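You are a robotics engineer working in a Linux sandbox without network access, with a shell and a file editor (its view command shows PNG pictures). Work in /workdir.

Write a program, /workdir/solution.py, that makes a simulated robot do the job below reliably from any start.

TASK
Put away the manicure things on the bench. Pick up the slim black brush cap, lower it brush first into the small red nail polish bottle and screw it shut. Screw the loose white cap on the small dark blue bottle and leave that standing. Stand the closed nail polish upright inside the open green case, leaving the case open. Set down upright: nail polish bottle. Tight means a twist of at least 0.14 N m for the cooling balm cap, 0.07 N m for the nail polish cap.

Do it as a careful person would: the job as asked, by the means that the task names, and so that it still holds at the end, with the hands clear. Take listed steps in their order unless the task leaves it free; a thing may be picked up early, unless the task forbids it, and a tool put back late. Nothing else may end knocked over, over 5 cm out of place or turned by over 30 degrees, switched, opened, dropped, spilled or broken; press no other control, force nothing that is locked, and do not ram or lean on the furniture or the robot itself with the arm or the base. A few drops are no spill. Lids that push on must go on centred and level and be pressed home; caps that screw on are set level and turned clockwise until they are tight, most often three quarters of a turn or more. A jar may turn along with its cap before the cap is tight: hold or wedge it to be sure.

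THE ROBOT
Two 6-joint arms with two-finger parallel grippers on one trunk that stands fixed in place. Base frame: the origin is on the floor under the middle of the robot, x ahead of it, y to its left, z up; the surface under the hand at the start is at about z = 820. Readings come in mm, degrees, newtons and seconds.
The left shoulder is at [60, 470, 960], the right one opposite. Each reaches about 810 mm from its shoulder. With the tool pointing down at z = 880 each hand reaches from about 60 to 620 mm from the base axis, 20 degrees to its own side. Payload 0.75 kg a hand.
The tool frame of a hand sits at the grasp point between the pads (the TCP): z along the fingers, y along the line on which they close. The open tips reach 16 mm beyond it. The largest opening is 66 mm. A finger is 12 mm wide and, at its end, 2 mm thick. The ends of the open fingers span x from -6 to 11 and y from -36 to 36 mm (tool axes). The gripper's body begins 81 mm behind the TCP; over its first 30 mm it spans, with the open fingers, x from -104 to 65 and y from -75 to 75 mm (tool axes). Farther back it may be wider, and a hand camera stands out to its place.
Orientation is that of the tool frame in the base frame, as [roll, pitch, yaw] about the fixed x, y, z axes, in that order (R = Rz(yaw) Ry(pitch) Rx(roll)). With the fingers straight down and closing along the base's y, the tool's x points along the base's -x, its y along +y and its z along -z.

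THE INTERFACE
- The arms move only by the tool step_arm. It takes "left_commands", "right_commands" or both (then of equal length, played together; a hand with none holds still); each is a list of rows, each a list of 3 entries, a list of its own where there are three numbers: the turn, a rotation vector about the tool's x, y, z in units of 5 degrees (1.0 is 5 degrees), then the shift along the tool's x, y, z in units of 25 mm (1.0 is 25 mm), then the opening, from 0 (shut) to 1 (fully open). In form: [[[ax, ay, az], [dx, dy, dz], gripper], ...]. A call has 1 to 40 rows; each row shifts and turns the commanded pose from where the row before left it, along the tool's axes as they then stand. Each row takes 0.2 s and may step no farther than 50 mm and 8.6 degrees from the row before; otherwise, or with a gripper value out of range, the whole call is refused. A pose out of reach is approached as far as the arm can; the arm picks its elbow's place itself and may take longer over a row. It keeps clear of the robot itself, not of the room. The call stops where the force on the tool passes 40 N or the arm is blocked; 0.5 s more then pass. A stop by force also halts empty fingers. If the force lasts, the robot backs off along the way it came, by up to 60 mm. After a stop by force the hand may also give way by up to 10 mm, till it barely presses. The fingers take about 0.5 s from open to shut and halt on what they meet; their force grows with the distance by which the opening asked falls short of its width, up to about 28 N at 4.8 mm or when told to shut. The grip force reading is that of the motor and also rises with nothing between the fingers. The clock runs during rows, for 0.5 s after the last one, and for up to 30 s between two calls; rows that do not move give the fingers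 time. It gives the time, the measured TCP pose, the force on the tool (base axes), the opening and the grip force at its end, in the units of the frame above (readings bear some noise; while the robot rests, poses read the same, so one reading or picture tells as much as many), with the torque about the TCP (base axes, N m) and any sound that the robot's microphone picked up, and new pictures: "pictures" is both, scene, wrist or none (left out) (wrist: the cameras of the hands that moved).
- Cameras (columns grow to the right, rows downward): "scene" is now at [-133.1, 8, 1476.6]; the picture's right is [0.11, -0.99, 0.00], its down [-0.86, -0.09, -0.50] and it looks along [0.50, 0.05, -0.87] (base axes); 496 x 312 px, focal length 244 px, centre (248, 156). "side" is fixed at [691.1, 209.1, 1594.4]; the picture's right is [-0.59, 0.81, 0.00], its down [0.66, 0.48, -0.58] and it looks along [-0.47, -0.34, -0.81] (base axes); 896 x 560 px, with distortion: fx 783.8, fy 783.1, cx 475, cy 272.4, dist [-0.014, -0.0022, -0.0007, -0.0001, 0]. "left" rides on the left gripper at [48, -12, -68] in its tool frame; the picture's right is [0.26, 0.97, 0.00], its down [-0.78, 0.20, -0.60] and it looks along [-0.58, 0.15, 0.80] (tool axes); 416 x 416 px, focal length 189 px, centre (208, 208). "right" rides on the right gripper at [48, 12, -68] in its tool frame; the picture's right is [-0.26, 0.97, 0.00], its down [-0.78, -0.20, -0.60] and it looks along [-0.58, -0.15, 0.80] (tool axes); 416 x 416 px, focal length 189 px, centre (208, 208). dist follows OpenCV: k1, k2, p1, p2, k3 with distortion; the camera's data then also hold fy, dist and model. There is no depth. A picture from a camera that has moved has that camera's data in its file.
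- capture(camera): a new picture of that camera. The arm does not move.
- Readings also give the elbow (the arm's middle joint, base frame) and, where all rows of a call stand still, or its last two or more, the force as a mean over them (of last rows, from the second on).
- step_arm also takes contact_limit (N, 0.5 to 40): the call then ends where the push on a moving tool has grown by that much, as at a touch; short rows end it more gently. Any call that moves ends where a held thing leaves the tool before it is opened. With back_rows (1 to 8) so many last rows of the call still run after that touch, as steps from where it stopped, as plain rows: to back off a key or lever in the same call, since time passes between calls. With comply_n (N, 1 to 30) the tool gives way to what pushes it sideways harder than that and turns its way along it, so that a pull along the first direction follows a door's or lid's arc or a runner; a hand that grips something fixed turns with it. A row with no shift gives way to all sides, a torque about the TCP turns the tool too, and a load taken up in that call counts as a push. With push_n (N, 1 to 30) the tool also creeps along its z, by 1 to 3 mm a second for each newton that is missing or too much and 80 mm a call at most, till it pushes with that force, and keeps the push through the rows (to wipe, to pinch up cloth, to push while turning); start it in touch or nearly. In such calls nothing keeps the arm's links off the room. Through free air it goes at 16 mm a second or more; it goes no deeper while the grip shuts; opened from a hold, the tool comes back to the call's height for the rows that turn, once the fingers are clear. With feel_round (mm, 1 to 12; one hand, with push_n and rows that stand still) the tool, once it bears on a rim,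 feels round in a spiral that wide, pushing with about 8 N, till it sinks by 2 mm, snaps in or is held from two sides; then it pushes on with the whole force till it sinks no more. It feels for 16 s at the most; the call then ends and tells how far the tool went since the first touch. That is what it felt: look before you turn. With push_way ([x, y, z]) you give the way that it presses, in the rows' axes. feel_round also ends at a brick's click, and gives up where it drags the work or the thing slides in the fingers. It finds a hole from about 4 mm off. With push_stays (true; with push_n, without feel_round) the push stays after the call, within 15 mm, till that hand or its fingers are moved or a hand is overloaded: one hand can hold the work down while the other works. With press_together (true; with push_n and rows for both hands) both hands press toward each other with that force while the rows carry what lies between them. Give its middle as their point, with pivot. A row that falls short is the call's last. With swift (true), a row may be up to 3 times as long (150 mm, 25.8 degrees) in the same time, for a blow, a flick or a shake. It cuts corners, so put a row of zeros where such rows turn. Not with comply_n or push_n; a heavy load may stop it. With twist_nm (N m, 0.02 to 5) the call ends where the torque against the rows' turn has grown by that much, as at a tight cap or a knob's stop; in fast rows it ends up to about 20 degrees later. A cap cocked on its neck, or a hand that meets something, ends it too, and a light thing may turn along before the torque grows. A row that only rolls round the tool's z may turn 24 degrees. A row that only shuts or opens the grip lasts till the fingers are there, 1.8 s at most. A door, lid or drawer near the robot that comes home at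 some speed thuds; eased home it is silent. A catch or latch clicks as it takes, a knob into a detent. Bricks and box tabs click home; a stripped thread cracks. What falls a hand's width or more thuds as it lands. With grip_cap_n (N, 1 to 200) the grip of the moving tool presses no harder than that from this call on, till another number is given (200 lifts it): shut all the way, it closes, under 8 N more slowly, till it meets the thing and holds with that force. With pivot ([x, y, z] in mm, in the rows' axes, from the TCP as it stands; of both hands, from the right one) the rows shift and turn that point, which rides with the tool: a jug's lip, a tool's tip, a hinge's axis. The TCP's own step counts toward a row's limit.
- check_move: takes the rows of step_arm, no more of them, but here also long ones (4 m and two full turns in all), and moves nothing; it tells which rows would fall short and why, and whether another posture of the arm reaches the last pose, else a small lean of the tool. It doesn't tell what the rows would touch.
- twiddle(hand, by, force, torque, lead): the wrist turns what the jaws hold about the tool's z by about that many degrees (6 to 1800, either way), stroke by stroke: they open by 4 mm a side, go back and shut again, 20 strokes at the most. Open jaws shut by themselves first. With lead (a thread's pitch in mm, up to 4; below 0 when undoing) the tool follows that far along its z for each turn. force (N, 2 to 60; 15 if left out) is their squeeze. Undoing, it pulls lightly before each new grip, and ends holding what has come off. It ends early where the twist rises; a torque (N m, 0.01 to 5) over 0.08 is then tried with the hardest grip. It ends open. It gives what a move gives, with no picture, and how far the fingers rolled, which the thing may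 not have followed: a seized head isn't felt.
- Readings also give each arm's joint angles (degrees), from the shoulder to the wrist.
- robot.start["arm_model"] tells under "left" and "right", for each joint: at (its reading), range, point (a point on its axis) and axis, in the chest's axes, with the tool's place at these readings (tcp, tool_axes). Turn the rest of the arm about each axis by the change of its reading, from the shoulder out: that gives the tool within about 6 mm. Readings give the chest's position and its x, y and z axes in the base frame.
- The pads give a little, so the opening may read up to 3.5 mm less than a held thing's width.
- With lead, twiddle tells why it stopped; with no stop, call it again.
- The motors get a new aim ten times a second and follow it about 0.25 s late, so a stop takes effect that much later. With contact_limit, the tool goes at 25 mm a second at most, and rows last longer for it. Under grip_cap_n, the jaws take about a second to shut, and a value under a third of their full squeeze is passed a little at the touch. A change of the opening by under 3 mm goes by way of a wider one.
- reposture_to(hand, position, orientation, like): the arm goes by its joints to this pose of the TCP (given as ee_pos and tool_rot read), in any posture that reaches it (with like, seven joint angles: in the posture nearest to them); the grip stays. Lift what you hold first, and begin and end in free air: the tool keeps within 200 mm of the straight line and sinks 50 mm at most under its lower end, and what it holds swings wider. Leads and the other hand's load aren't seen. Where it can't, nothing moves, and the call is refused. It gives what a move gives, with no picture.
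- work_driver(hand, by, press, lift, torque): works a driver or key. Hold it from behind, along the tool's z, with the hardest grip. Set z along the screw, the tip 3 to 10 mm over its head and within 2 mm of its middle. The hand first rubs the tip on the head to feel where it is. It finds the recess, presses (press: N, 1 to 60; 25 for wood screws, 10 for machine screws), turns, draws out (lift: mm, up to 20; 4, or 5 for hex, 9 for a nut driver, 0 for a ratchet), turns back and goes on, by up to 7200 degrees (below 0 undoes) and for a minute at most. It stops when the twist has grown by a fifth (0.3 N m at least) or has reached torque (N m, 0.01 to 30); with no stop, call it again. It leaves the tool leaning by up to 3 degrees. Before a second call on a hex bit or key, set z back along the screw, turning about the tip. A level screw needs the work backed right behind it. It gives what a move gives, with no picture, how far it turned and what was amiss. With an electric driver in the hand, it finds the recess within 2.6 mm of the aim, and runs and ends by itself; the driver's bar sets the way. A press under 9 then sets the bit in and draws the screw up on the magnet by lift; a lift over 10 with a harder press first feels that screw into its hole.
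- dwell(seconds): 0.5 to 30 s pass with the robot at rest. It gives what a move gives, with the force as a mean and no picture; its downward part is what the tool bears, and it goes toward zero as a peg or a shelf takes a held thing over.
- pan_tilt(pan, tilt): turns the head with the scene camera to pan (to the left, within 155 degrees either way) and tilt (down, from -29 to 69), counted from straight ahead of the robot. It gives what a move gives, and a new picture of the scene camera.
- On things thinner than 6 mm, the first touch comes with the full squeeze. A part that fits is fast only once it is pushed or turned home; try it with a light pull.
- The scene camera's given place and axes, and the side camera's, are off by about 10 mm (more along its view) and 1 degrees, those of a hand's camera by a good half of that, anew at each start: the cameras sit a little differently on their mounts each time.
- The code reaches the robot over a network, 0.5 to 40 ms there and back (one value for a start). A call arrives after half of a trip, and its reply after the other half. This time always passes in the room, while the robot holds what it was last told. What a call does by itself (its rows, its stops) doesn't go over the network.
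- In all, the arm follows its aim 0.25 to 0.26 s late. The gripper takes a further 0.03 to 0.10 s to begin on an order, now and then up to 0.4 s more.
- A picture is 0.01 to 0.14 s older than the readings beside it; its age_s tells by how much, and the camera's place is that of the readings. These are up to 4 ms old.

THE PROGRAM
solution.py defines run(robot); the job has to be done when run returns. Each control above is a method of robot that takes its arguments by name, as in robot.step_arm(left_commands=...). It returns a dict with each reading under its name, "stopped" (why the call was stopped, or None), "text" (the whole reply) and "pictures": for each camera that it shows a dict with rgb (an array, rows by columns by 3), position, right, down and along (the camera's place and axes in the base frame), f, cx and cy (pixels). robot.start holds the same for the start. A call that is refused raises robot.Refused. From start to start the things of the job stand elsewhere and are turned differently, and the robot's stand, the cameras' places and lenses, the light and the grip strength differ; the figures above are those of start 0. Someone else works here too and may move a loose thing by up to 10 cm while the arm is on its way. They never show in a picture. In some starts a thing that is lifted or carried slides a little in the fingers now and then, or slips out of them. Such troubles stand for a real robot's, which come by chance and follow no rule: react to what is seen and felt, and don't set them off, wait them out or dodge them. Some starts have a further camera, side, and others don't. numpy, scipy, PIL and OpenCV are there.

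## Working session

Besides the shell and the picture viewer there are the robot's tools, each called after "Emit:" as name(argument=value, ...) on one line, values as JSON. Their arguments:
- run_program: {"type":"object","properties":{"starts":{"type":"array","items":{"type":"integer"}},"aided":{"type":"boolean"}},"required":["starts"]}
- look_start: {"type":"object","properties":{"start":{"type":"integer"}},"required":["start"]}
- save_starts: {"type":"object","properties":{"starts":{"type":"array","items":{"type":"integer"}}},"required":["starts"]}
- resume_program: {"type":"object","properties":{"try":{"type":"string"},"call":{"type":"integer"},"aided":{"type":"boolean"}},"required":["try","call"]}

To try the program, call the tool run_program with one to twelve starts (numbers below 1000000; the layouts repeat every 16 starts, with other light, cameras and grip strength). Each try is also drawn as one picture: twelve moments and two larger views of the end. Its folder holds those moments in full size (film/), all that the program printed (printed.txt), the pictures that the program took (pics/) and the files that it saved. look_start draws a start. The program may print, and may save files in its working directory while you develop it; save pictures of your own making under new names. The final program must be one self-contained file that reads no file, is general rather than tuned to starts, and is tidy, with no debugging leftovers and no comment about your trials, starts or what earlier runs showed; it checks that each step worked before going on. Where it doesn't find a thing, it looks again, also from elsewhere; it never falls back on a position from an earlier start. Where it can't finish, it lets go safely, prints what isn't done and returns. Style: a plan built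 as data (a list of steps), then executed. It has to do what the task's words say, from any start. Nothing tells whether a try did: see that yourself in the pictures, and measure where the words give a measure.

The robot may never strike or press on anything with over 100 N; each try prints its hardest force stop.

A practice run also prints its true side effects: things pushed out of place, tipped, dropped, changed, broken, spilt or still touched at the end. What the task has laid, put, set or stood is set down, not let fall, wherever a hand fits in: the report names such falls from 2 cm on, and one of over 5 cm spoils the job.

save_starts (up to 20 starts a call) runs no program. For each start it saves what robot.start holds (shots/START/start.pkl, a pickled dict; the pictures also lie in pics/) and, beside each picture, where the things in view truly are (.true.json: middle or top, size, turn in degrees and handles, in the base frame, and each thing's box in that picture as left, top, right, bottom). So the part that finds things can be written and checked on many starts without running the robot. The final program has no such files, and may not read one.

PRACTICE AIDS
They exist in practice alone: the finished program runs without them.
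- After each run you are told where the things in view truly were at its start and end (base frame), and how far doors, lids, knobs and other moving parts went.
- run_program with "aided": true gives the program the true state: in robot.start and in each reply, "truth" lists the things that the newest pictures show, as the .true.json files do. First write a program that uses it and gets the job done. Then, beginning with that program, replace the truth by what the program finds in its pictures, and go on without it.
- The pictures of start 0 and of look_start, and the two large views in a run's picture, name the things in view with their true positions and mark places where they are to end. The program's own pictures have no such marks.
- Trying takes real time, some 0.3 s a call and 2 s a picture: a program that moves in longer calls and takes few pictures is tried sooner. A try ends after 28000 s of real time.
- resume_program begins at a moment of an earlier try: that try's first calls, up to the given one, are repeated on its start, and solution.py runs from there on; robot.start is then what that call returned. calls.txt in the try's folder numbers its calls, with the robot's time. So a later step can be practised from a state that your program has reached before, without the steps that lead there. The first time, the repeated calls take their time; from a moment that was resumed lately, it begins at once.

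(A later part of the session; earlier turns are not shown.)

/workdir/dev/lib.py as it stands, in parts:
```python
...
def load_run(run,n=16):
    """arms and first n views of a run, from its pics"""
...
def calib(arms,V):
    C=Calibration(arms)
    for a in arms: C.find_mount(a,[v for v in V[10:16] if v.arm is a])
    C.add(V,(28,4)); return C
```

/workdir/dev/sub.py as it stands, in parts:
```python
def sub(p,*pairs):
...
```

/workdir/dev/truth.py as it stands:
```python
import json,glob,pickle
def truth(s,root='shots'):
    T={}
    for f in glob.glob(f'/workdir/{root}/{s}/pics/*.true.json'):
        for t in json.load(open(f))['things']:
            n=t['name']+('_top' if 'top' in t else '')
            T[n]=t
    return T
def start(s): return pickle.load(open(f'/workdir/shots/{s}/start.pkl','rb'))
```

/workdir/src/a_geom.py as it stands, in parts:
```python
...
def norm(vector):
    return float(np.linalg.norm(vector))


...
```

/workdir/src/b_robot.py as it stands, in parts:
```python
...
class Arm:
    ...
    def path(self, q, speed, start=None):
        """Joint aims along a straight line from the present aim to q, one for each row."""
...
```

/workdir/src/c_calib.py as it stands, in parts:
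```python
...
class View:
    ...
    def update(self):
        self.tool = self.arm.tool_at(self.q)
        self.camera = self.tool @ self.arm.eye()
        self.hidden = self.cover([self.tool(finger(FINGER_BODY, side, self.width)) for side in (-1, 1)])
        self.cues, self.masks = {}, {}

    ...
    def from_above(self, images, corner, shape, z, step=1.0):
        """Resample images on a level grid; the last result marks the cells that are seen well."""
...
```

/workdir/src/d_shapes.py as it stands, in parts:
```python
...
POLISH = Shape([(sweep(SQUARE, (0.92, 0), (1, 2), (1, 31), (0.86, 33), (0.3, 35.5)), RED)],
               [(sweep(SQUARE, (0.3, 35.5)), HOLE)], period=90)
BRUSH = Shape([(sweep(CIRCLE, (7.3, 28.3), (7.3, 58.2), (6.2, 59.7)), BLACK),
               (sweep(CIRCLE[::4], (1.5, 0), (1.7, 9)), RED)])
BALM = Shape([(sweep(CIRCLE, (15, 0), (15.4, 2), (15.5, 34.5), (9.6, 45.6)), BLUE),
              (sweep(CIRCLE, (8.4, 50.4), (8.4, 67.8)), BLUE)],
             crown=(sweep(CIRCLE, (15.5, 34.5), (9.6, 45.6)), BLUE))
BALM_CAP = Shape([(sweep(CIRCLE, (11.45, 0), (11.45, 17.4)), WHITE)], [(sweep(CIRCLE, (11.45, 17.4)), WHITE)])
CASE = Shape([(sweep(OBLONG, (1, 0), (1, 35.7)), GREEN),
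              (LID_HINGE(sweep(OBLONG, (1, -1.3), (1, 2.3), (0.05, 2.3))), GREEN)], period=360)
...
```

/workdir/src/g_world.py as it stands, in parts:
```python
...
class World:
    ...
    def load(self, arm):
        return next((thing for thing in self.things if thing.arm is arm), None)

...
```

```bash
cd /workdir; cat dev/trace.py dev/mk.sh dev/show.sh dev/sub.py dev/lib.py dev/a23.py dev/drop.py
```

```text
# ---- dev harness: tracing, pictures, resume states
import pickle,time,sys,traceback
np.set_printoptions(precision=1,suppress=True,linewidth=200)
class Proxy:
    def __init__(s,r,n=0): s.r=r; s.n=n; s.start=r.start; s.Refused=r.Refused; s.last=r.start; s.truth={}; s.see(r.start)
    def see(s,rep):
        for t in rep.get('truth',[]):
            if 'centre' in t: s.truth[t['name']]=t
    def __getattr__(s,k):
        f=getattr(s.r,k)
        def g(**kw):
            s.n+=1; rep=f(**kw); s.see(rep)
            if 'clock' in rep: s.last=rep
            for l in rep['text'].split('\n'):
                if 'sound' in l.lower() or 'heard' in l.lower(): log('SOUND',l[:120])
            if rep.get('stopped'): log('STOP',rep['stopped'][:150])
            return rep
        return g
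LOG=open('log.txt','w'); PICS=[]; G={}; VIEWS=[]
def log(*a,loud=False):
    P=G.get('P'); t='[%d %.0fs]'%(P.n,P.last.get('clock',0)) if P else ''
    print(t,*a,file=LOG,flush=True)
    if loud: print(t,*a)
TN={'nail polish':'nail polish bottle','blue bottle':'cooling balm bottle','brush cap':'nail polish cap','white cap':'cooling balm cap','green case':'travel soap case'}
def desc(th):
    z=G['job'].world.z; p=th.pose; t=G['P'].truth.get(TN[th.name]); h=getattr(th,'bare',th.shape).height/2 if th.grip else 18
    s='%s %s tilt%.1f'%(th.name,p.p-[0,0,z],angle_between(p.R[:,2],UP))
    if th.arm: s+=' inhand%s a%.1f w%.1f'%(th.in_hand(UP*th.held_at.height)-[0,0,7] if th.held_at else '',angle_between(th.in_hand.R[:,2],-UP),th.arm.width)
    if t: s+=' | err%s tilt%s yaw%s'%(p(UP*h)-t['centre']-G.get('off',0),t['tilt'],t['yaw'])
    return s
def crop(v,P,half,out=200,marks=()):
    c=v.project(P); k=out/(2*half); M=np.array([[k,0,out/2-k*c[0]],[0,k,out/2-k*c[1]]])
    im=cv2.warpAffine(np.uint8(np.clip(v.rgb*215,0,255)),M,(out,out),flags=cv2.INTER_CUBIC)
    for pts,col in marks:
        for u in np.atleast_2d(pts):
            if len(u): cv2.circle(im,tuple(np.round((M@[*u,1])*4).astype(int)),3,col,-1,cv2.LINE_AA,2)
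    return im
def shot(th,views,tag):
    for v in views:
        S=Sighting(th.shape,th.pose,v,2); m=abs(S.misfit(th.pose))<1; d=max((th.middle-v.camera.p)@v.camera.R[:,2],30)
        im=crop(v,th.middle,max(th.shape.height*.8,32)*189/d,200,[(S.edges[m],(0,255,0)),(S.edges[~m],(255,0,0))])[::-1,::-1].copy()
        cv2.putText(im,'%d %s %s'%(G['P'].n,v.arm.hand[0],tag),(2,12),0,.42,(255,0,255),1); PICS.append(im)
def wrapm(cls,name,after):
    f=getattr(cls,name)
    def g(self,*a,**k):
        t=time.process_time(); ok=False; r=None
        try: r=f(self,*a,**k); ok=True; return r
        finally: after(self,a,k,r,ok,time.process_time()-t)
    setattr(cls,name,g)
_bf=best_fit
def best_fit(*a,**k):
    r=_bf(*a,**k); G['score']=r[1]; G.setdefault('scores',[]).append(round(r[1],2)); return r
CASES=[]
def _pre(name):
    f=getattr(World,name)
    def g(self,th,views):
        t=G['P'].truth.get(TN[th.name])
        CASES.append(dict(n=G['P'].n,name=th.name,stage=getattr(th,'stage',0),p=th.pose.p,R=th.pose.R,tool=th.arm and (th.arm.pose.p,th.arm.pose.R),truth=t,off=G.get('off',0),z=self.z,
            views=[(np.uint8(np.clip(v.rgb*160,0,255)),v.camera.p,v.camera.R,np.packbits(v.hidden),v.f,v.centre) for v in self.views_of(th,views)]))
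        return f(self,th,views)
    setattr(World,name,g)
_pre('confirm'); _pre('confirm_held')
def _c(self,a,k,r,ok,t): log(' fit %.2f'%G['score'],desc(a[0]),'' if ok else 'FAIL'); shot(a[0],a[1],'%.2f'%G['score'])
wrapm(World,'confirm',_c); wrapm(World,'confirm_held',_c)
wrapm(World,'search',lambda s,a,k,r,ok,t:log(' search',r,len(a[1]),desc(a[0]) if a[0].pose else a[0].name))
def _g(g): return g and '%s lean%.0f q6 %.0f h%.0f'%(g.arm.hand,angle_between(g.tool.R[:,2],-UP),G['q'](g),g.grip.height)
def _p(s,a,k,r,ok,t): G['q']=lambda g:g.arm.joints_for(a[0].pose@g.tool)[5]; log(' plan',a[0].name,r and '%.2f'%r[0],r and _g(r[1]),'%.1fs'%t)
wrapm(Hands,'plan_pick',_p)
def _a(a): return '%s %s q6 %.0f F%s w%.1f'%(a.hand[0],a.pose.p-[0,0,G['job'].world.z],a.q[5],a.force.round(0),a.width)
wrapm(Hands,'travel',lambda s,a,k,r,ok,t:log('  travel',_a(a[0]),'off',a[0].pose.p-a[1].p,'%.1fs'%t))
wrapm(Rig,'settle',lambda s,a,k,r,ok,t:log('  settle',_a(a[0]),'off',a[0].pose(a[4] if len(a)>4 else (0,0,0))-a[1](a[4] if len(a)>4 else (0,0,0))))
wrapm(Rig,'set_grip',lambda s,a,k,r,ok,t:log('  grip',_a(a[0])))
def _tw(s,a,k,r,ok,t):
    if a[1]>2: log('  twist %.0f'%a[1],_a(a[0]),'T %.2f'%a[0].torque)
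    else: G.setdefault('tq',[]).append('%.0f'%(100*a[0].torque))
wrapm(Rig,'twist',_tw)
wrapm(Job,'turn_tight',lambda s,a,k,r,ok,t:log('  tight',r,_a(a[1]),' '.join(G.pop('tq',[])),[G['P'].truth.get(TN[x.name],{}).get('yaw') for x in (a[0],a[0].cap)]))
wrapm(Job,'enter',lambda s,a,k,r,ok,t:log('  enter',r,a[2],'foot %.1f'%(a[0].cap.pose.p[2]-s.world.z-a[0].bare.height),_a(a[0].cap.arm)))
wrapm(Job,'try_thread',lambda s,a,k,r,ok,t:log('  thread',ok,G['scores'][-2:]))
wrapm(Hands,'plan_meeting',lambda s,a,k,r,ok,t:log(' meeting',r and r[0].p,'%.1fs'%t))
wrapm(Hands,'lower',lambda s,a,k,r,ok,t:log('  lower',r,'foot %.1f'%(a[0].pose.p[2]-a[1][2]),_a(a[0].arm) if a[0].arm else ''))
def save(job):
    P=job.rig.robot; job.rig.robot=None
    import io
    class Pk(pickle.Pickler):
        def persistent_id(self,o):
            if type(o) is Tone: return [k for k,v in globals().items() if v is o][0]
            if isinstance(o,type) and globals().get(o.__name__) is o and o.__module__==Pose.__module__: return o.__name__
    Pk(open('state_%d.pkl'%P.n,'wb')).dump((job,G.get('off',0))); job.rig.robot=P
def load(path):
    class Up(pickle.Unpickler):
        def persistent_load(self,k): return globals()[k]
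    return Up(open(path,'rb')).load()
def finish():
    if PICS:
        for i in range(0,len(PICS),40):
            ims=PICS[i:i+40]; ims=ims+[ims[0]*0]*(-len(ims)%8); cv2.imwrite('sheet%d.png'%(i//40),np.vstack([np.hstack(ims[j:j+8]) for j in range(0,len(ims),8)])[...,::-1])
    pickle.dump(CASES,open('cases.pkl','wb'))
def _cal(s,a,k,r,ok,t):
    P=G['P']; e=[th.pose.p[:2]-P.truth[TN[th.name]]['centre'][:2] for th in s.placed if TN[th.name] in P.truth]
    if e: G['off']=np.r_[np.median(e,0),s.z-820]
    log('z %.1f'%s.z,G.get('off'),'%.0fs'%t)
wrapm(World,'calibrate',_cal)
def traced(words,step):
    def g(job,*a):
        G['n0']=G['P'].n; G['words']=words
        if G.get('saved')!=G['P'].n and job.world.clutter is not None: save(job); G['saved']=G['P'].n
        try: step(job,*a)
        except Trouble as t: log('TROUBLE',words,':',t); raise
        finally:
            if G['n0']!=G['P'].n: log('== (from %d)'%G['n0'],words)
    return g
PLAN=[(w,traced(w,s),*b) for w,s,*b in PLAN]
_run=run; _Job=Job
def run(robot):
    global Job,TRIES_IN_ALL
    TRIES_IN_ALL=ATTEMPTS
    P=G['P']=Proxy(robot,int(STATE.split('_')[-1][:-4]) if STATE else 0)
    def make(r):
        global Job
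        Job=_Job
        if STATE:
            job,G['off']=load(STATE); job.rig.robot=P
            for a in job.rig.arms: a.read(robot.start)
        else: job=Job(P)
        G['job']=job; return job
    Job=make
    try: _run(P)
    except Exception: log(traceback.format_exc()[-700:],loud=True)
    finally: finish()
#!/bin/bash
# build a traced development version: mk.sh [attempts] [state] [extra file]
cd /workdir; (cat src/*.py; cat dev/trace.py; echo "ATTEMPTS=${1:-4}"; if [ -n "$2" ]; then echo "STATE='/workdir/runs/$2.pkl'"; else echo "STATE=None"; fi; [ -n "$3" ] && cat $3) > solution.py; python3 -m py_compile solution.py
#!/bin/bash
# show.sh RUN [from call] [to call]: log without routine settle lines
awk -F'[][ ]' -v a=${2:-0} -v b=${3:-9999} '$2>=a && $2<=b' /workdir/runs/$1/log.txt | grep -v "${4:-  settle}" | sed -E 's/ [0-9]+s\]/]/; s/  +/ /g; s/\[ /[/g; s/\. /  /g; s/  +/ /g' | cut -c1-170
def sub(p,*pairs):
    p='/workdir/'+p; s=open(p).read()
    for a,b in pairs:
        if isinstance(a,tuple):
            i=s.index(a[0]); j=s.index(a[1],i) if a[1] else len(s); s=s[:i]+b+s[j:]
        else:
            assert a in s,(p,a); s=s.replace(a,b)
    open(p,'w').write(s)
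import glob,pickle,sys,time,json
sys.path.insert(0,'/workdir/dev')
for _f in sorted(glob.glob('/workdir/src/*.py')): exec(compile(open(_f).read(),_f,'exec'))
np.set_printoptions(precision=2,suppress=True,linewidth=170)
def load003(s):
    L=pickle.load(open(f'/workdir/runs/003_start{s}/log.pkl','rb')); arms={h:Arm(h,L[0]['r']) for h in HANDS}; Vs=[]
    for l in L[1:]:
        for h in HANDS:
            if h in l['r']['pictures']:
                arms[h].read(l['r']); v=View(arms[h],l['r']['pictures'][h]); v.tag=l['tag']; Vs.append(v)
    return arms,Vs
from truth import truth
def calibrated(s):
    arms,Vs=load003(s); E,z=pickle.load(open(f'/workdir/dev/cal{s}.pkl','rb'))
    for h in HANDS: arms[h].errors=E[h]
    for v in Vs: v.update()
    return arms,Vs,z
def crop(v,P,half=24,out=240,marks=()):
    c=v.project(P); k=out/(2*half); M=np.array([[k,0,out/2-k*c[0]],[0,k,out/2-k*c[1]]])
    im=cv2.warpAffine(np.uint8(np.clip(v.rgb*215,0,255)),M,(out,out),flags=cv2.INTER_CUBIC)
    for pts,col in marks:
        for u in np.atleast_2d(pts): cv2.circle(im,tuple(np.round((M@[*u,1])*4).astype(int)),4,col,-1,cv2.LINE_AA,2)
    return im
def sheet(ims,n,name='/workdir/v/a.png'):
    ims=ims+[ims[0]*0]*(-len(ims)%n); cv2.imwrite(name,np.vstack([np.hstack(ims[i:i+n]) for i in range(0,len(ims),n)])[...,::-1])
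def case_view(t):
    im,p,R,hid,f,c=t; v=View.__new__(View); v.f=f; v.centre=c; v.rgb=np.float32(im)/160; v.size=np.array(im.shape[1::-1])
    v.grey=v.rgb.mean(2); v.smooth=cv2.GaussianBlur(v.rgb,(0,0),0.8); v.camera=Pose(p,R); v.hidden=np.unpackbits(hid)[:v.grey.size].reshape(v.grey.shape)>0; v.cues={}; v.masks={}; v.glare=np.float32(np.all(v.rgb>=v.rgb.max((0,1))-0.025,-1))
    return v
def cases(pattern,name=None):
    for f in sorted(glob.glob('/workdir/runs/'+pattern+'/cases.pkl')):
        for c in pickle.load(open(f,'rb')):
            if name is None or c['name']==name:
                c['run']=f.split('/')[-2]; yield c
def load_run(run,n=16):
    """arms and first n views of a run, from its pics"""
    d='/workdir/runs/'+run+'/pics/'; st=pickle.load(open('/workdir/shots/0/start.pkl','rb'))
    def pic(f):
        j=json.load(open(f[:-4]+'.json')); j['rgb']=cv2.imread(f)[...,::-1]; return j
    arms={h:Arm(h,st) for h in HANDS}; V=[]
    for k,f in enumerate([f for f in sorted(glob.glob(d+'*.png')) if f.split('/')[-1][:3]!='000' and '.' not in f.split('/')[-1][:-4]][:n]):
        j=pic(f); a=arms[f.split('_')[-1][:-4]]
        cam=Pose(j['position'],Rotation.from_matrix(np.c_[j['right'],j['down'],j['along']]).as_matrix())
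        a.q=a.chain.inverse(cam@a.mount.inverse()); a.width=45 if k in(12,13) else 66; V.append(View(a,j))
    return list(arms.values()),V
def calib(arms,V):
    C=Calibration(arms)
    for a in arms: C.find_mount(a,[v for v in V[10:16] if v.arm is a])
    C.add(V,(28,4)); return C
from lib import *
import os
for run in sys.argv[1:]:
    f='/workdir/v/c_%s.pkl'%run; arms,V=load_run(run)
    if not os.path.exists(f): C=calib(arms,V); pickle.dump(([a.errors for a in arms],C.z),open(f,'wb'))
    E,z=pickle.load(open(f,'rb'))
    for a,e in zip(arms,E): a.errors=e
    for v in V: v.update()
    out=[]; t=time.time()
    for sh in (POLISH,BALM,BRUSH,BALM_CAP,CASE):
        p,s=find(sh,V,z); out.append('%s %.2f'%(p and p.p[:2].round(),s))
    print(run,*out,round(bearing(p.R[:,0])),'%.1fs'%(time.time()-t))
import os
DROPS={'5':['brush cap','nail polish3','blue bottle3'],'7':['nail polish0','white cap','nail polish3'],'8':['brush cap','white cap','blue bottle3']}[os.getcwd().split('start')[-1]]
_carry=Hands.carry
def carry(self,thing,goals,*a,**k):
    key=thing.name+str(getattr(thing,'stage',''))
    if key in DROPS:
        DROPS.remove(key); arm=thing.arm; rng=np.random.default_rng(G['P'].n)
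        place=G['job'].spots(thing,lambda p:np.linalg.norm(p-[370,-60*(arm.side<0)+60*(arm.side>0),0],axis=1)/20,1)[0][1]
        for _ in range(200):
            pose=arm.facing(place+UP*(thing.held_at.height*.6+38),rng.uniform(55,62),rng.uniform(-150,150),rng.uniform(-50,50))
            if arm.reaches(pose) and self.world.space(arm).risk(self.world.body(arm),pose)<BLOCKED: break
        self.park(self.rig.other(arm)); self.travel(arm,pose); self.rig.set_grip(arm,60); self.rig.move({arm:arm.pose.backed(80)}); self.rig.set_grip(arm,0)
        raise Trouble('test drop of '+key)
    return _carry(self,thing,goals,*a,**k)
Hands.carry=carry
```

```bash
cd /workdir/dev; ls ../v/c_*.pkl; ls ../runs | tail -60 | tr '\n' ' '; cat > a31.py <<'EOF'
from lib import *
import os,re
def prep(run):
    f='/workdir/v/c_%s.pkl'%run; arms,V=load_run(run)
    if not os.path.exists(f): C=calib(arms,V); pickle.dump(([a.errors for a in arms],C.z),open(f,'wb'))
    E,z=pickle.load(open(f,'rb'))
    for a,e in zip(arms,E): a.errors=e
    for v in V: v.update()
    return arms,V,z
def places2(views,tone,size,z,damp):
    corner, cells, step = np.array([200.0, -500.0]), (334, 160), 3.0
    votes, seen = np.zeros((2,) + cells, np.float32)
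    for view in views:
        blob, hidden, near = view.from_above([view.blobs(tone), view.hidden], corner, cells, z, step)
        votes += blob * near
        seen += near * (1 - hidden)
    out=[]
    for d in damp:
        vv=votes/d(seen)
        fine, middle, wide = (cv2.GaussianBlur(vv, (0, 0), size / step * scale) for scale in (0.5, 1.3, 3.5))
        blobs = fine - middle
        rows, columns = np.nonzero((blobs == cv2.dilate(blobs, np.ones((7, 7)))) & (blobs > 0.02) & (wide < 0.3))
        order = np.argsort(-blobs[rows, columns])
        out.append([(np.r_[corner + step * np.array([columns[i], rows[i]]), z],blobs[rows[i],columns[i]]) for i in order])
    return out
if __name__=='__main__':
  for run in sys.argv[1:]:
    arms,V,z=prep(run); s=int(run.split('start')[1])%16
    T={t['name']:t for f in glob.glob('/workdir/shots/%d/pics/*.true.json'%s) for t in (lambda j:j if isinstance(j,list) else j['things'])(json.load(open(f)))}
    out=[]
    for sh,n in ((POLISH,'nail polish bottle'),(BALM,'cooling balm bottle'),(BRUSH,'nail polish cap'),(BALM_CAP,'cooling balm cap'),(CASE,'travel soap case')):
        core,tone=sh.parts[0]; lv=(core[:,2].min()+core[:,2].max())/2*(1+tone.either_way)
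        if n not in T: out.append('?'); continue
        c=np.array(T[n]['centre'])
        r=[next(('%d:%.2f'%(i,b) for i,(p,b) in enumerate(P) if norm((p-c)[:2])<max(22,sh.radius)),'X') for P in places2(V,tone,sh.radius,z+lv,[lambda s:np.maximum(s,1),lambda s:np.maximum(s,4),lambda s:s+2])]
        out.append(' '.join(r))
    print(run,' | '.join(out))
EOF
python3 a31.py 022_start{8..15} 023_start{16,17,18,21,23,31}
```

```text
../v/c_019_start1.pkl
../v/c_019_start2.pkl
../v/c_019_start3.pkl
../v/c_019_start4.pkl
../v/c_020_start5.pkl
../v/c_020_start6.pkl
../v/c_022_start10.pkl
../v/c_022_start11.pkl
../v/c_022_start12.pkl
../v/c_022_start13.pkl
../v/c_022_start14.pkl
../v/c_022_start15.pkl
../v/c_022_start8.pkl
../v/c_022_start9.pkl
../v/c_023_start16.pkl
../v/c_023_start17.pkl
../v/c_023_start18.pkl
../v/c_023_start21.pkl
../v/c_023_start23.pkl
../v/c_023_start31.pkl
002_start0 003_start0 003_start10 003_start12 003_start14 003_start6 004_start0 005_start0 006_start0 007_start0 008_start0 009_start0 010_start0 011_start0 012_start0 013_start0 014_start0 015_start0 016_start1 016_start2 016_start3 016_start4 017_start1 018_start1 019_start1 019_start2 019_start3 019_start4 020_start4 020_start5 020_start6 021_start5 021_start7 021_start8 022_start10 022_start11 022_start12 022_start13 022_start14 022_start15 022_start8 022_start9 023_start16 023_start17 023_start18 023_start21 023_start23 023_start31 022_start8 0:0.51 0:0.51 0:0.42 | 0:0.48 0:0.38 0:0.29 | 0:0.47 0:0.47 0:0.36 | 0:0.58 0:0.44 0:0.35 | 0:0.53 0:0.53 0:0.41
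022_start9 0:0.52 0:0.39 0:0.31 | 0:0.49 0:0.49 0:0.40 | 1:0.44 0:0.44 0:0.36 | 0:0.59 0:0.57 0:0.39 | 0:0.52 0:0.52 0:0.40
022_start10 0:0.52 0:0.52 0:0.39 | 0:0.41 0:0.40 0:0.27 | 2:0.45 0:0.45 0:0.36 | 0:0.57 0:0.42 0:0.34 | 0:0.45 0:0.44 0:0.33
022_start11 0:0.51 0:0.51 0:0.42 | 0:0.42 0:0.42 0:0.31 | 0:0.46 0:0.46 0:0.35 | 0:0.54 0:0.48 0:0.34 | 0:0.51 0:0.50 0:0.41
022_start12 0:0.48 0:0.48 0:0.39 | 0:0.47 0:0.47 0:0.38 | 1:0.47 0:0.47 0:0.36 | 0:0.56 0:0.56 0:0.40 | 0:0.51 0:0.51 0:0.38
022_start13 0:0.52 0:0.52 0:0.42 | 0:0.43 0:0.43 0:0.35 | 4:0.44 0:0.44 0:0.35 | 0:0.59 0:0.45 0:0.36 | 0:0.54 0:0.54 0:0.41
022_start14 0:0.52 0:0.52 0:0.40 | 0:0.47 0:0.47 0:0.39 | 4:0.44 0:0.44 0:0.35 | 0:0.56 0:0.52 0:0.38 | 0:0.53 0:0.53 0:0.42
022_start15 0:0.54 0:0.54 0:0.42 | 0:0.48 0:0.48 0:0.39 | 3:0.46 0:0.46 0:0.37 | 0:0.59 0:0.47 0:0.36 | 0:0.47 0:0.35 0:0.26
023_start16 0:0.50 0:0.50 0:0.41 | 0:0.44 0:0.44 0:0.34 | 2:0.46 0:0.46 0:0.37 | 1:0.47 0:0.44 0:0.31 | 0:0.51 0:0.51 0:0.39
023_start17 0:0.54 0:0.54 0:0.41 | 0:0.48 0:0.48 0:0.37 | 1:0.46 0:0.46 0:0.35 | 0:0.59 0:0.58 0:0.39 | 0:0.51 0:0.52 0:0.39
023_start18 0:0.49 0:0.49 0:0.40 | 0:0.46 0:0.46 0:0.39 | 2:0.44 0:0.44 0:0.35 | 0:0.59 0:0.59 0:0.40 | 0:0.54 0:0.53 0:0.40
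023_start21 0:0.55 0:0.55 0:0.41 | 0:0.48 0:0.49 0:0.35 | 0:0.46 0:0.46 0:0.36 | 0:0.59 0:0.44 0:0.35 | 0:0.52 0:0.52 0:0.43
023_start23 0:0.52 0:0.52 0:0.42 | 1:0.47 0:0.47 0:0.36 | 6:0.44 0:0.44 0:0.35 | 0:0.58 0:0.57 0:0.39 | 0:0.53 0:0.53 0:0.41
023_start31 0:0.55 0:0.55 0:0.42 | 0:0.48 0:0.48 0:0.38 | 2:0.46 0:0.46 0:0.37 | 0:0.59 0:0.49 0:0.37 | 0:0.46 0:0.36 0:0.27
```

```bash
cd /workdir/dev; python3 - <<'EOF'
from sub import sub
sub('src/e_search.py',("order = np.argsort(-blobs[rows, columns])","order = np.argsort(-(blobs * seen / (seen + 2))[rows, columns])"))
EOF
python3 a23.py 019_start{1..4} 020_start{5,6} 022_start{8..15} 023_start{16,17,18,21,23,31}; cd ..; dev/mk.sh 6
```

```text
019_start1 [ 358. -170.] 0.97 [460.  43.] 0.85 [ 445. -200.] 0.98 [385.  -0.] 0.94 [362. 170.] 0.91 77 1.0s
019_start2 [433. -88.] 0.99 [483. -50.] 0.96 [ 449. -199.] 1.00 [389.   1.] 0.94 [478. 218.] 0.69 -65 0.9s
019_start3 [457.  35.] 0.97 [395. -44.] 0.95 [ 399. -201.] 1.00 [341.  -1.] 0.96 [365. 248.] 0.86 -97 0.9s
019_start4 [ 460. -155.] 1.00 [390. -80.] 0.90 [ 448. -200.] 0.98 [389.   0.] 0.93 [395. 281.] 0.82 -165 0.9s
020_start5 [ 347. -188.] 0.84 [412. -26.] 0.94 [ 400. -195.] 1.00 [336.   4.] 0.92 [428. 172.] 0.70 -99 1.2s
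020_start6 [337. -15.] 0.97 [535. 103.] 0.86 [ 397. -148.] 0.96 [338.  52.] 0.93 [375. 309.] 0.77 -49 0.9s
022_start8 [ 447. -137.] 0.99 [384. -90.] 0.90 [ 398. -204.] 0.97 [340.  -4.] 0.93 [374. 297.] 0.79 -118 0.9s
022_start9 [350. -37.] 0.99 [517. 131.] 0.96 [ 396. -149.] 1.00 [336.  51.] 0.95 [365. 238.] 0.85 113 0.9s
022_start10 [ 454. -205.] 0.97 [335.  65.] 0.87 [ 398. -197.] 1.00 [337.   3.] 0.96 [318. 283.] 0.80 -40 0.8s
022_start11 [ 450. -141.] 1.00 [519. -62.] 0.93 [ 448. -253.] 0.97 [389. -53.] 0.93 [400. 125.] 0.79 -105 0.9s
022_start12 [486. -18.] 0.93 [435.  71.] 0.88 [ 404. -200.] 0.99 [344.   1.] 0.89 [338. 242.] 0.80 16 0.9s
022_start13 [ 398. -111.] 0.99 [448. -11.] 0.90 [ 398. -193.] 1.00 [335.   6.] 0.94 [454. 294.] 0.62 -83 1.2s
022_start14 [391. -84.] 0.99 [483. 167.] 0.93 [ 401. -194.] 0.99 [339.   5.] 0.95 [435.  25.] 0.77 25 0.9s
022_start15 [ 350. -255.] 0.90 [443. -91.] 0.87 [ 396. -254.] 0.94 [338. -53.] 0.93 [268. 109.] 0.68 10 1.1s
023_start16 [ 461. -189.] 0.99 [430. -16.] 0.90 [ 398. -204.] 1.00 [340.  -3.] 0.87 [342. 157.] 0.74 178 0.9s
023_start17 [ 359. -169.] 0.95 [460.  44.] 0.88 [ 446. -199.] 0.98 [385.   1.] 0.95 [362. 171.] 0.86 77 0.9s
023_start18 [433. -88.] 0.99 [483. -50.] 0.93 [ 448. -199.] 1.00 [389.   1.] 0.96 [478. 218.] 0.73 -66 1.0s
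023_start21 [ 347. -188.] 0.83 [412. -26.] 0.91 [ 400. -195.] 0.99 [337.   4.] 0.93 [428. 172.] 0.73 -99 0.9s
023_start23 [421. -96.] 0.99 [374. 120.] 0.95 [ 405. -151.] 0.96 [345.  49.] 0.95 [399. 253.] 0.87 39 0.9s
023_start31 [ 350. -256.] 0.92 [443. -91.] 0.96 [ 397. -254.] 1.00 [339. -53.] 0.97 [269. 110.] 0.72 10 0.8s
```

Emit:
run_program(starts=[33,34,39,47], aided=true)

```text
start 33: the program ran to its end; ended at 557 s after 472 calls; force stops 0; side effects: none; picture: runs/024_start33/film.png
truly, at the start (base frame, mm): nail polish bottle middle [363.0, -170.0, 837.0], turned -97.0 degrees; cooling balm bottle middle [465.0, 43.0, 854.0], turned 151.0 degrees; travel soap case top [366.0, 170.0, 823.0], turned 77.0 degrees; travel soap case lid middle [315.0, 181.0, 887.0], turned to 120.0 degrees (shut 0.0, open 140.0); travel soap case middle [366.0, 170.0, 838.0], turned 77.0 degrees; nail polish cap middle [450.0, -200.0, 850.0], turned -90.0 degrees; cooling balm cap middle [390.0, 0.0, 829.0], turned -90.0 degrees; hand soap pump middle [604.0, 250.0, 975.0], slid to -0.0 (shut 0.0, open 12.0); lipstick cap middle [590.0, -270.0, 871.0], turned -90.0 degrees; hand soap bottle middle [615.0, 250.0, 886.0], turned -90.0 degrees; makeup sponge middle [605.0, -200.0, 834.0]; lipstick middle [590.0, -270.0, 853.0], turned -90.0 degrees; mouthwash cap middle [605.0, 370.0, 982.0], turned -90.0 degrees; wax pot middle [640.0, -72.0, 864.0], turned -110.0 degrees; mouthwash bottle middle [605.0, 370.0, 904.0], turned -90.0 degrees; middle bench drawer middle [510.0, 149.0, 669.0], slid to 0.0 (shut 0.0, open 400.0)
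truly, at the end (base frame, mm): nail polish bottle middle [369.0, 170.0, 841.0], turned -97.0 degrees; cooling balm bottle middle [465.0, 42.0, 854.0], turned -177.0 degrees; travel soap case top [366.0, 170.0, 823.0], turned 77.0 degrees; travel soap case lid middle [316.0, 181.0, 887.0], turned to 120.1 degrees (shut 0.0, open 140.0); nail polish cap middle [369.0, 170.0, 862.0], turned -85.0 degrees; travel soap case middle [366.0, 170.0, 838.0], turned 77.0 degrees; mouthwash cap middle [605.0, 370.0, 982.0], turned -90.0 degrees; mouthwash bottle middle [605.0, 370.0, 904.0], turned -90.0 degrees; hand soap pump middle [604.0, 250.0, 975.0], slid to -0.0 (shut 0.0, open 12.0); towel tongs middle [572.0, -455.0, 828.0], turned -90.0 degrees; lipstick cap middle [590.0, -270.0, 871.0], turned -90.0 degrees; lipstick middle [590.0, -270.0, 853.0], turned -90.0 degrees; sprung arm of the tongs middle [599.0, -470.0, 828.0], turned to 12.0 degrees (shut 0.0, open 12.0); toothbrush middle [575.0, 534.0, 827.0], turned -86.0 degrees; hand soap bottle middle [615.0, 250.0, 886.0], turned -90.0 degrees; cooling balm cap middle [465.0, 42.0, 882.0], turned -42.0 degrees
truly, parts that move: travel soap case lid turns from 0 (shut) to 140 (open) degrees: 120 at the start, 120 to 120.1 on the way, 120.1 at the end; hand soap pump slides from 0 (shut) to 12 (open) mm: -0 at the start, -0 to -0 on the way, -0 at the end; middle bench drawer slides from 0 (shut) to 400 (open) mm: 0 at the start, 0 to 0 on the way, 0 at the end; sprung arm of the tongs turns from 0 (shut) to 12 (open) degrees: 12 at the start, 12 to 12 on the way, 12 at the end; toothbrush key slides from 0 (shut) to 3 (open) mm: -0 at the start, -0 to -0 on the way, -0 at the end; right bench drawer slides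 from 0 (shut) to 400 (open) mm: 0 at the start, 0 to 0 on the way, 0 at the end; wax warmer dial turns from 0 (shut) to 180 (open) degrees: 0 at the start, 0 to 0 on the way, 0 at the end
Could not put the white cap on the blue bottle: the white cap does not find the neck.
Could not put the white cap on the blue bottle: the white cap does not find the neck.
The job is done.

start 34: the program ran to its end; ended at 417 s after 322 calls; force stops 0; side effects: none; picture: runs/024_start34/film.png
truly, at the start (base frame, mm): nail polish bottle middle [434.0, -89.0, 837.0], turned 98.0 degrees; cooling balm bottle middle [484.0, -51.0, 854.0], turned -102.0 degrees; travel soap case top [477.0, 217.0, 823.0], turned -65.0 degrees; nail polish cap middle [450.0, -200.0, 850.0], turned -90.0 degrees; cooling balm cap middle [390.0, 0.0, 829.0], turned -90.0 degrees; travel soap case middle [477.0, 217.0, 838.0], turned -65.0 degrees; travel soap case lid middle [524.0, 239.0, 887.0], turned to 120.0 degrees (shut 0.0, open 140.0); hand soap pump middle [604.0, 250.0, 975.0], slid to -0.0 (shut 0.0, open 12.0); lipstick cap middle [590.0, -270.0, 871.0], turned -90.0 degrees; hand soap bottle middle [615.0, 250.0, 886.0], turned -90.0 degrees; lipstick middle [590.0, -270.0, 853.0], turned -90.0 degrees; makeup sponge middle [605.0, -200.0, 834.0]; wax pot middle [640.0, -72.0, 864.0], turned -110.0 degrees; gel nail tip middle [690.0, 136.0, 849.0], turned -90.0 degrees; middle bench drawer middle [510.0, 149.0, 669.0], slid to 0.0 (shut 0.0, open 400.0); nail tip stand middle [690.0, 155.0, 833.0], turned -90.0 degrees
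truly, at the end (base frame, mm): nail polish bottle middle [475.0, 216.0, 841.0], turned 164.0 degrees; cooling balm bottle middle [484.0, -51.0, 854.0], turned -40.0 degrees; travel soap case top [477.0, 217.0, 823.0], turned -66.0 degrees; nail polish cap middle [475.0, 216.0, 862.0], turned -25.0 degrees; travel soap case lid middle [524.0, 238.0, 887.0], turned to 120.1 degrees (shut 0.0, open 140.0); travel soap case middle [477.0, 217.0, 838.0], turned -66.0 degrees; mouthwash cap middle [605.0, 370.0, 982.0], turned -90.0 degrees; mouthwash bottle middle [605.0, 370.0, 904.0], turned -90.0 degrees; hand soap pump middle [604.0, 250.0, 975.0], slid to -0.0 (shut 0.0, open 12.0); towel tongs middle [572.0, -455.0, 828.0], turned -90.0 degrees; lipstick cap middle [590.0, -270.0, 871.0], turned -90.0 degrees; lipstick middle [590.0, -270.0, 853.0], turned -90.0 degrees; toothbrush middle [575.0, 534.0, 827.0], turned -86.0 degrees; sprung arm of the tongs middle [599.0, -470.0, 828.0], turned to 12.0 degrees (shut 0.0, open 12.0); hand soap bottle middle [615.0, 250.0, 886.0], turned -90.0 degrees; cooling balm cap middle [484.0, -51.0, 882.0], turned -133.0 degrees
truly, parts that move: travel soap case lid turns from 0 (shut) to 140 (open) degrees: 120 at the start, 120 to 120.1 on the way, 120.1 at the end; hand soap pump slides from 0 (shut) to 12 (open) mm: -0 at the start, -0 to -0 on the way, -0 at the end; middle bench drawer slides from 0 (shut) to 400 (open) mm: 0 at the start, 0 to 0 on the way, 0 at the end; sprung arm of the tongs turns from 0 (shut) to 12 (open) degrees: 12 at the start, 12 to 12 on the way, 12 at the end; toothbrush key slides from 0 (shut) to 3 (open) mm: -0 at the start, -0 to -0 on the way, -0 at the end; right bench drawer slides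 from 0 (shut) to 400 (open) mm: 0 at the start, 0 to 0 on the way, 0 at the end; wax warmer dial turns from 0 (shut) to 180 (open) degrees: 0 at the start, 0 to 0 on the way, 0 at the end
The job is done.

start 39: the program ran to its end; ended at 406 s after 293 calls; force stops 0; side effects: none; picture: runs/024_start39/film.png
truly, at the start (base frame, mm): nail polish bottle middle [416.0, -96.0, 837.0], turned -74.0 degrees; cooling balm bottle middle [369.0, 121.0, 854.0], turned 98.0 degrees; travel soap case top [393.0, 254.0, 823.0], turned 38.0 degrees; nail polish cap middle [400.0, -150.0, 850.0], turned -90.0 degrees; cooling balm cap middle [340.0, 50.0, 829.0], turned -90.0 degrees; travel soap case lid middle [361.0, 295.0, 887.0], turned to 120.0 degrees (shut 0.0, open 140.0); lipstick cap middle [540.0, -220.0, 871.0], turned -90.0 degrees; makeup sponge middle [555.0, -150.0, 834.0]; travel soap case middle [393.0, 254.0, 838.0], turned 38.0 degrees; lipstick middle [540.0, -220.0, 853.0], turned -90.0 degrees; hand soap pump middle [554.0, 300.0, 975.0], slid to -0.0 (shut 0.0, open 12.0); wax pot middle [590.0, -22.0, 864.0], turned -110.0 degrees; mouthwash cap middle [555.0, 420.0, 982.0], turned -90.0 degrees; hand soap bottle middle [565.0, 300.0, 886.0], turned -90.0 degrees; face cream lid middle [680.0, -170.0, 866.0], turned -90.0 degrees; face cream jar middle [680.0, -170.0, 844.0], turned -90.0 degrees
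truly, at the end (base frame, mm): nail polish bottle middle [396.0, 250.0, 841.0], turned 59.0 degrees; cooling balm bottle middle [370.0, 121.0, 854.0], turned -163.0 degrees; travel soap case top [393.0, 254.0, 823.0], turned 38.0 degrees; travel soap case lid middle [361.0, 295.0, 887.0], turned to 120.1 degrees (shut 0.0, open 140.0); nail polish cap middle [396.0, 250.0, 862.0], turned 16.0 degrees; travel soap case middle [393.0, 254.0, 838.0], turned 38.0 degrees; mouthwash cap middle [555.0, 420.0, 982.0], turned -90.0 degrees; hand soap pump middle [554.0, 300.0, 975.0], slid to -0.0 (shut 0.0, open 12.0); towel tongs middle [522.0, -405.0, 828.0], turned -90.0 degrees; mouthwash bottle middle [555.0, 420.0, 904.0], turned -90.0 degrees; cooling balm cap middle [370.0, 121.0, 883.0], turned -78.0 degrees; sprung arm of the tongs middle [549.0, -420.0, 828.0], turned to 12.0 degrees (shut 0.0, open 12.0); hand soap bottle middle [565.0, 300.0, 886.0], turned -90.0 degrees; lipstick cap middle [540.0, -220.0, 871.0], turned -90.0 degrees; lipstick middle [540.0, -220.0, 853.0], turned -90.0 degrees; toothbrush middle [525.0, 584.0, 827.0], turned -86.0 degrees
truly, parts that move: travel soap case lid turns from 0 (shut) to 140 (open) degrees: 120 at the start, 120 to 120.1 on the way, 120.1 at the end; hand soap pump slides from 0 (shut) to 12 (open) mm: -0 at the start, -0 to -0 on the way, -0 at the end; sprung arm of the tongs turns from 0 (shut) to 12 (open) degrees: 12 at the start, 12 to 12 on the way, 12 at the end; right bench drawer slides from 0 (shut) to 400 (open) mm: 0 at the start, 0 to 0 on the way, 0 at the end; toothbrush key slides from 0 (shut) to 3 (open) mm: -0 at the start, -0 to -0 on the way, -0 at the end; middle bench drawer slides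 from 0 (shut) to 400 (open) mm: 0 at the start, 0 to 0 on the way, 0 at the end; wax warmer dial turns from 0 (shut) to 180 (open) degrees: 0 at the start, 0 to 0 on the way, 0 at the end; straightener arm turns from -9 (shut) to 0 (open) degrees: -9 at the start, -9 to -9 on the way, -9 at the end
Could not make room for the nail polish: the nail polish is not as it was.
Could not make room for the nail polish: the nail polish is not as it was.
The job is done.

start 47: the program ran to its end; ended at 371 s after 279 calls; force stops 0; side effects: none; picture: runs/024_start47/film.png
truly, at the start (base frame, mm): nail polish bottle middle [353.0, -252.0, 837.0], turned 101.0 degrees; cooling balm bottle middle [445.0, -87.0, 854.0], turned 49.0 degrees; travel soap case top [268.0, 111.0, 823.0], turned 10.0 degrees; travel soap case lid middle [259.0, 162.0, 887.0], turned to 120.0 degrees (shut 0.0, open 140.0); travel soap case middle [268.0, 111.0, 838.0], turned 10.0 degrees; cooling balm cap middle [340.0, -50.0, 829.0], turned -90.0 degrees; hand soap pump middle [554.0, 200.0, 975.0], slid to -0.0 (shut 0.0, open 12.0); nail polish cap middle [400.0, -250.0, 850.0], turned -90.0 degrees; hand soap bottle middle [565.0, 200.0, 886.0], turned -90.0 degrees; mouthwash cap middle [555.0, 320.0, 982.0], turned -90.0 degrees; lipstick cap middle [540.0, -320.0, 871.0], turned -90.0 degrees; mouthwash bottle middle [555.0, 320.0, 904.0], turned -90.0 degrees; lipstick middle [540.0, -320.0, 853.0], turned -90.0 degrees; nail tip stand middle [640.0, 105.0, 833.0], turned -90.0 degrees; makeup sponge middle [555.0, -250.0, 834.0]; wax pot middle [590.0, -122.0, 864.0], turned -110.0 degrees
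truly, at the end (base frame, mm): nail polish bottle middle [267.0, 107.0, 841.0], turned -64.0 degrees; cooling balm bottle middle [447.0, -86.0, 854.0], turned 56.0 degrees; travel soap case top [268.0, 111.0, 823.0], turned 10.0 degrees; travel soap case lid middle [259.0, 162.0, 887.0], turned to 120.1 degrees (shut 0.0, open 140.0); mouthwash cap middle [555.0, 320.0, 982.0], turned -90.0 degrees; lipstick cap middle [540.0, -320.0, 871.0], turned -90.0 degrees; mouthwash bottle middle [555.0, 320.0, 904.0], turned -90.0 degrees; lipstick middle [540.0, -320.0, 853.0], turned -90.0 degrees; nail polish cap middle [267.0, 107.0, 862.0], turned 90.0 degrees; towel tongs middle [522.0, -505.0, 828.0], turned -90.0 degrees; toothbrush middle [525.0, 484.0, 827.0], turned -86.0 degrees; hand soap pump middle [554.0, 200.0, 975.0], slid to -0.0 (shut 0.0, open 12.0); travel soap case middle [268.0, 111.0, 838.0], turned 10.0 degrees; makeup sponge middle [555.0, -250.0, 834.0]; sprung arm of the tongs middle [548.0, -520.0, 828.0], turned to 12.0 degrees (shut 0.0, open 12.0); cooling balm cap middle [447.0, -86.0, 883.0], turned 158.0 degrees
truly, parts that move: travel soap case lid turns from 0 (shut) to 140 (open) degrees: 120 at the start, 120 to 120.1 on the way, 120.1 at the end; hand soap pump slides from 0 (shut) to 12 (open) mm: -0 at the start, -0 to -0 on the way, -0 at the end; sprung arm of the tongs turns from 0 (shut) to 12 (open) degrees: 12 at the start, 12 to 12 on the way, 12 at the end; middle bench drawer slides from 0 (shut) to 400 (open) mm: 0 at the start, 0 to 0 on the way, 0 at the end; toothbrush key slides from 0 (shut) to 3 (open) mm: -0 at the start, -0 to -0 on the way, -0 at the end; right bench drawer slides from 0 (shut) to 400 (open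) mm: 0 at the start, 0 to 0 on the way, 0 at the end; wax warmer dial turns from 0 (shut) to 180 (open) degrees: 0 at the start, 0 to 0 on the way, 0 at the end
The job is done.
```

```bash
cd /workdir; grep -n "TROUBLE\|==" runs/024_start33/log.txt | cut -c1-120; dev/show.sh 024_start33 140 260 | head -70
```

```text
7:[24 24s] == (from 0) look over the bench
29:[62 74s] == (from 24) lower the brush cap into the nail polish
34:[69 87s] == (from 62) screw the brush cap on
50:[100 134s] == (from 69) tighten the brush cap
58:[111 155s] == (from 100) set the nail polish down
74:[138 187s] == (from 111) make room for the blue bottle
117:[219 260s] TROUBLE put the white cap on the blue bottle : the white cap does not find the neck
118:[219 260s] == (from 138) put the white cap on the blue bottle
160:[300 322s] TROUBLE put the white cap on the blue bottle : the white cap does not find the neck
161:[300 322s] == (from 219) put the white cap on the blue bottle
174:[327 360s] == (from 300) find the things
195:[356 398s] == (from 327) put the white cap on the blue bottle
200:[364 412s] == (from 356) screw the white cap on
212:[393 456s] == (from 364) tighten the white cap
236:[434 508s] == (from 393) leave the blue bottle standing in its place
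253:[454 535s] == (from 434) stand the nail polish in the case
256:[470 551s] == (from 454) see that the blue bottle still stands
259:[472 557s] == (from 470) take the hands away
[140] fit 0.83 white cap [385.3 0.3 0 ] tilt0.0 | err[-0.7 0.7 -0.3] tilt0 yaw-90.0 
[150] grip l [386.8 -0.2 18.3] q6 -122 F[-4 5 2.] w22.1
[153] travel l [428.1 65.1 104 ] q6 170 F[18 -21 1.] w22.1 off [0.3 -1.4 -4 ] 0.4s
[154] fit 0.89 blue bottle [426.8 67.7 0 ] tilt0.0 | err[-0.2 1.1 -0.1] tilt0 yaw151.0 
[155] travel r [259.3 28.2 63.4] q6 97 F[0 -1 4.] w65.8 off [3.8 -4.1 -6.6] 0.1s
[157] fit 0.72 white cap [427.3 67.1 87.2] tilt0.6 inhand[-1.5 0 0.3] a0.1 w22.1 | err[-0.6 2.4 -0.1] tilt0 yaw-150.0 
[157] fit 0.88 blue bottle [426.7 67.8 0 ] tilt0.0 | err[-0.3 1.1 -0.1] tilt0 yaw151.0 
[168] fit 0.85 white cap [425.8 68.2 71.1] tilt0.7 inhand[-1.5 0 0.3] a0.1 w22.1 | err[-1.2 2.5 -0.2] tilt0 yaw-150.0 
[168] fit 0.85 blue bottle [426.7 67.8 0 ] tilt0.0 | err[-0.3 1.1 -0.1] tilt0 yaw151.0 
[172] fit 0.88 white cap [426.4 67.6 73 ] tilt0.5 inhand[-1.5 0 0.3] a0.1 w22.1 | err[-0.5 2.9 -0.3] tilt0 yaw-150.0 
[172] fit 0.85 blue bottle [426.9 67.7 0 ] tilt0.0 | err[-0.1 1 -0.1] tilt0 yaw151.0 
[174] enter False (0, 0, 0) foot 0.2 l [429.4 66.2 86.3] q6 171 F[18 -18 10.] w22.1
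[177] fit 0.87 white cap [426.4 69.7 72.9] tilt0.2 inhand[-1.5 0 0.3] a0.1 w22.1 | err[-0.6 3 -0.4] tilt0 yaw-150.0 
[177] fit 0.88 blue bottle [426.8 67.8 0 ] tilt0.0 | err[-0.2 1.1 -0.1] tilt0 yaw151.0 
[179] enter False (-1.7, 0, 0) foot 0.1 l [428 67.3 86.2] q6 171 F[17 -17 10.] w22.1
[182] fit 0.83 white cap [424.7 70.9 70.8] tilt0.2 inhand[-1.5 0 0.3] a0.1 w22.1 | err[-1.3 2.3 -0.5] tilt0 yaw-150.0 
[182] fit 0.90 blue bottle [426.8 67.6 0 ] tilt0.0 | err[-0.2 0.9 -0.1] tilt0 yaw151.0 
[192] fit 0.83 white cap [427.8 65.7 71.8] tilt0.7 inhand[-1.5 0 0.3] a0.1 w22.1 | err[-1.3 2.1 -0.5] tilt1 yaw-150.0 
[192] fit 0.93 blue bottle [426.9 67.5 0 ] tilt0.0 | err[-0.1 0.9 -0.1] tilt0 yaw151.0 
[194] enter False (1.7, 0, 0) foot -0.1 l [428.9 64.2 86 ] q6 171 F[12 -13 16.] w22.1
[197] fit 0.81 white cap [425.9 68.2 69.3] tilt0.7 inhand[-1.5 0 0.3] a0.1 w22.1 | err[-1.2 2.6 -0 ] tilt1 yaw-150.0 
[197] fit 0.91 blue bottle [427.1 67.4 0 ] tilt0.0 | err[0.1 0.8 -0.1] tilt0 yaw151.0 
[206] fit 0.84 white cap [428.8 68.3 72.3] tilt0.8 inhand[-1.5 0 0.3] a0.1 w22.1 | err[-1.3 2.7 -1 ] tilt1 yaw-150.0 
[206] fit 0.89 blue bottle [427.1 67.3 0 ] tilt0.0 | err[0.1 0.7 -0.1] tilt0 yaw151.0 
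[208] enter False (0, -1.7, 0) foot -0.3 l [430.2 66.2 85.8] q6 170 F[14 -14 16.] w22.1
[211] fit 0.86 white cap [427.5 69.4 70.1] tilt1.0 inhand[-1.5 -0 0.3] a0.1 w22.1 | err[-0.6 2.9 -0.2] tilt1 yaw-150.0 
[211] fit 0.91 blue bottle [427.1 67.2 0 ] tilt0.0 | err[0 0.5 -0.1] tilt0 yaw151.0 
[215] fit 0.85 white cap [425.3 66.3 71.2] tilt1.0 inhand[-1.5 -0 0.3] a0.1 w22.1 | err[-0.8 2.8 -1.1] tilt1 yaw-150.0 
[215] fit 0.93 blue bottle [427.2 67.4 0 ] tilt0.0 | err[0.2 0.7 -0.1] tilt0 yaw151.0 
[217] enter False (0, 1.7, 0) foot 0.0 l [427.3 63.3 86.1] q6 171 F[14 -15 16.] w22.1
[219] TROUBLE put the white cap on the blue bottle : the white cap does not find the neck
[219] == (from 138) put the white cap on the blue bottle
[220] travel r [289.7 -379.1 198.1] q6 -5 F[8 4 -0.] w65.8 off [-0.3 0.9 -1.9] 0.0s
[221] travel l [427.5 64.1 112.4] q6 170 F[5 -7 4.] w22.1 off [-0.5 -1.9 4.4] 0.1s
[222] fit 0.87 blue bottle [427.3 67.1 0 ] tilt0.0 | err[0.3 0.4 -0.1] tilt0 yaw151.0 
[223] travel r [257.8 27.5 64.7] q6 97 F[-0 -2 4.] w65.8 off [1.9 -4.3 -5.3] 0.1s
[225] fit 0.70 white cap [426.8 65.7 93.3] tilt0.6 inhand[-1.5 -0 0.3] a0.1 w22.1 | err[-1.3 2.1 -0 ] tilt0 yaw-150.0 
[225] fit 0.85 blue bottle [427.3 67 0 ] tilt0.0 | err[0.3 0.3 -0.1] tilt0 yaw151.0 
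[235] fit 0.82 white cap [427 67.2 70.7] tilt0.7 inhand[-1.5 -0 0.3] a0.1 w22.1 | err[-1.1 2.7 -0.6] tilt1 yaw-150.0 
[235] fit 0.89 blue bottle [427.2 67 0 ] tilt0.0 | err[0.2 0.4 -0.1] tilt0 yaw151.0 
[237] enter False (0, 0, 0) foot 0.1 l [428.6 64.9 86.1] q6 170 F[15 -15 15.] w22.1
[240] fit 0.78 white cap [425.6 68.8 70.8] tilt0.9 inhand[-1.5 -0 0.3] a0.1 w22.1 | err[-0.5 2.2 -0.5] tilt1 yaw-150.0 
[240] fit 0.92 blue bottle [427.4 67.1 0 ] tilt0.0 | err[0.4 0.4 -0.1] tilt0 yaw151.0 
[244] fit 0.81 white cap [426.2 68.2 71.2] tilt1.0 inhand[-1.5 -0 0.3] a0.1 w22.1 | err[-0.9 2.7 -1.1] tilt1 yaw-150.0 
[244] fit 0.89 blue bottle [427.5 66.9 0 ] tilt0.0 | err[0.5 0.3 -0.1] tilt0 yaw151.0 
[246] enter False (-1.7, 0, 0) foot -0.1 l [428.3 65.9 86 ] q6 170 F[14 -16 16.] w22.1
[249] fit 0.84 white cap [424.3 70.5 68.9] tilt0.8 inhand[-1.5 -0 0.3] a0.1 w22.1 | err[-0.8 3 -0.4] tilt1 yaw-150.0 
[249] fit 0.89 blue bottle [428.1 65.9 0 ] tilt0.0 | err[1.1 -0.8 -0.1] tilt0 yaw151.0 
[260] fit 0.84 white cap [429.2 64.9 71.7] tilt0.6 inhand[-1.5 -0 0.3] a0.1 w22.1 | err[-0.8 2.3 -0.6] tilt0 yaw-150.0 
[260] fit 0.95 blue bottle [427.6 66.7 0 ] tilt0.0 | err[0.6 0 -0.1] tilt0 yaw151.0 
```

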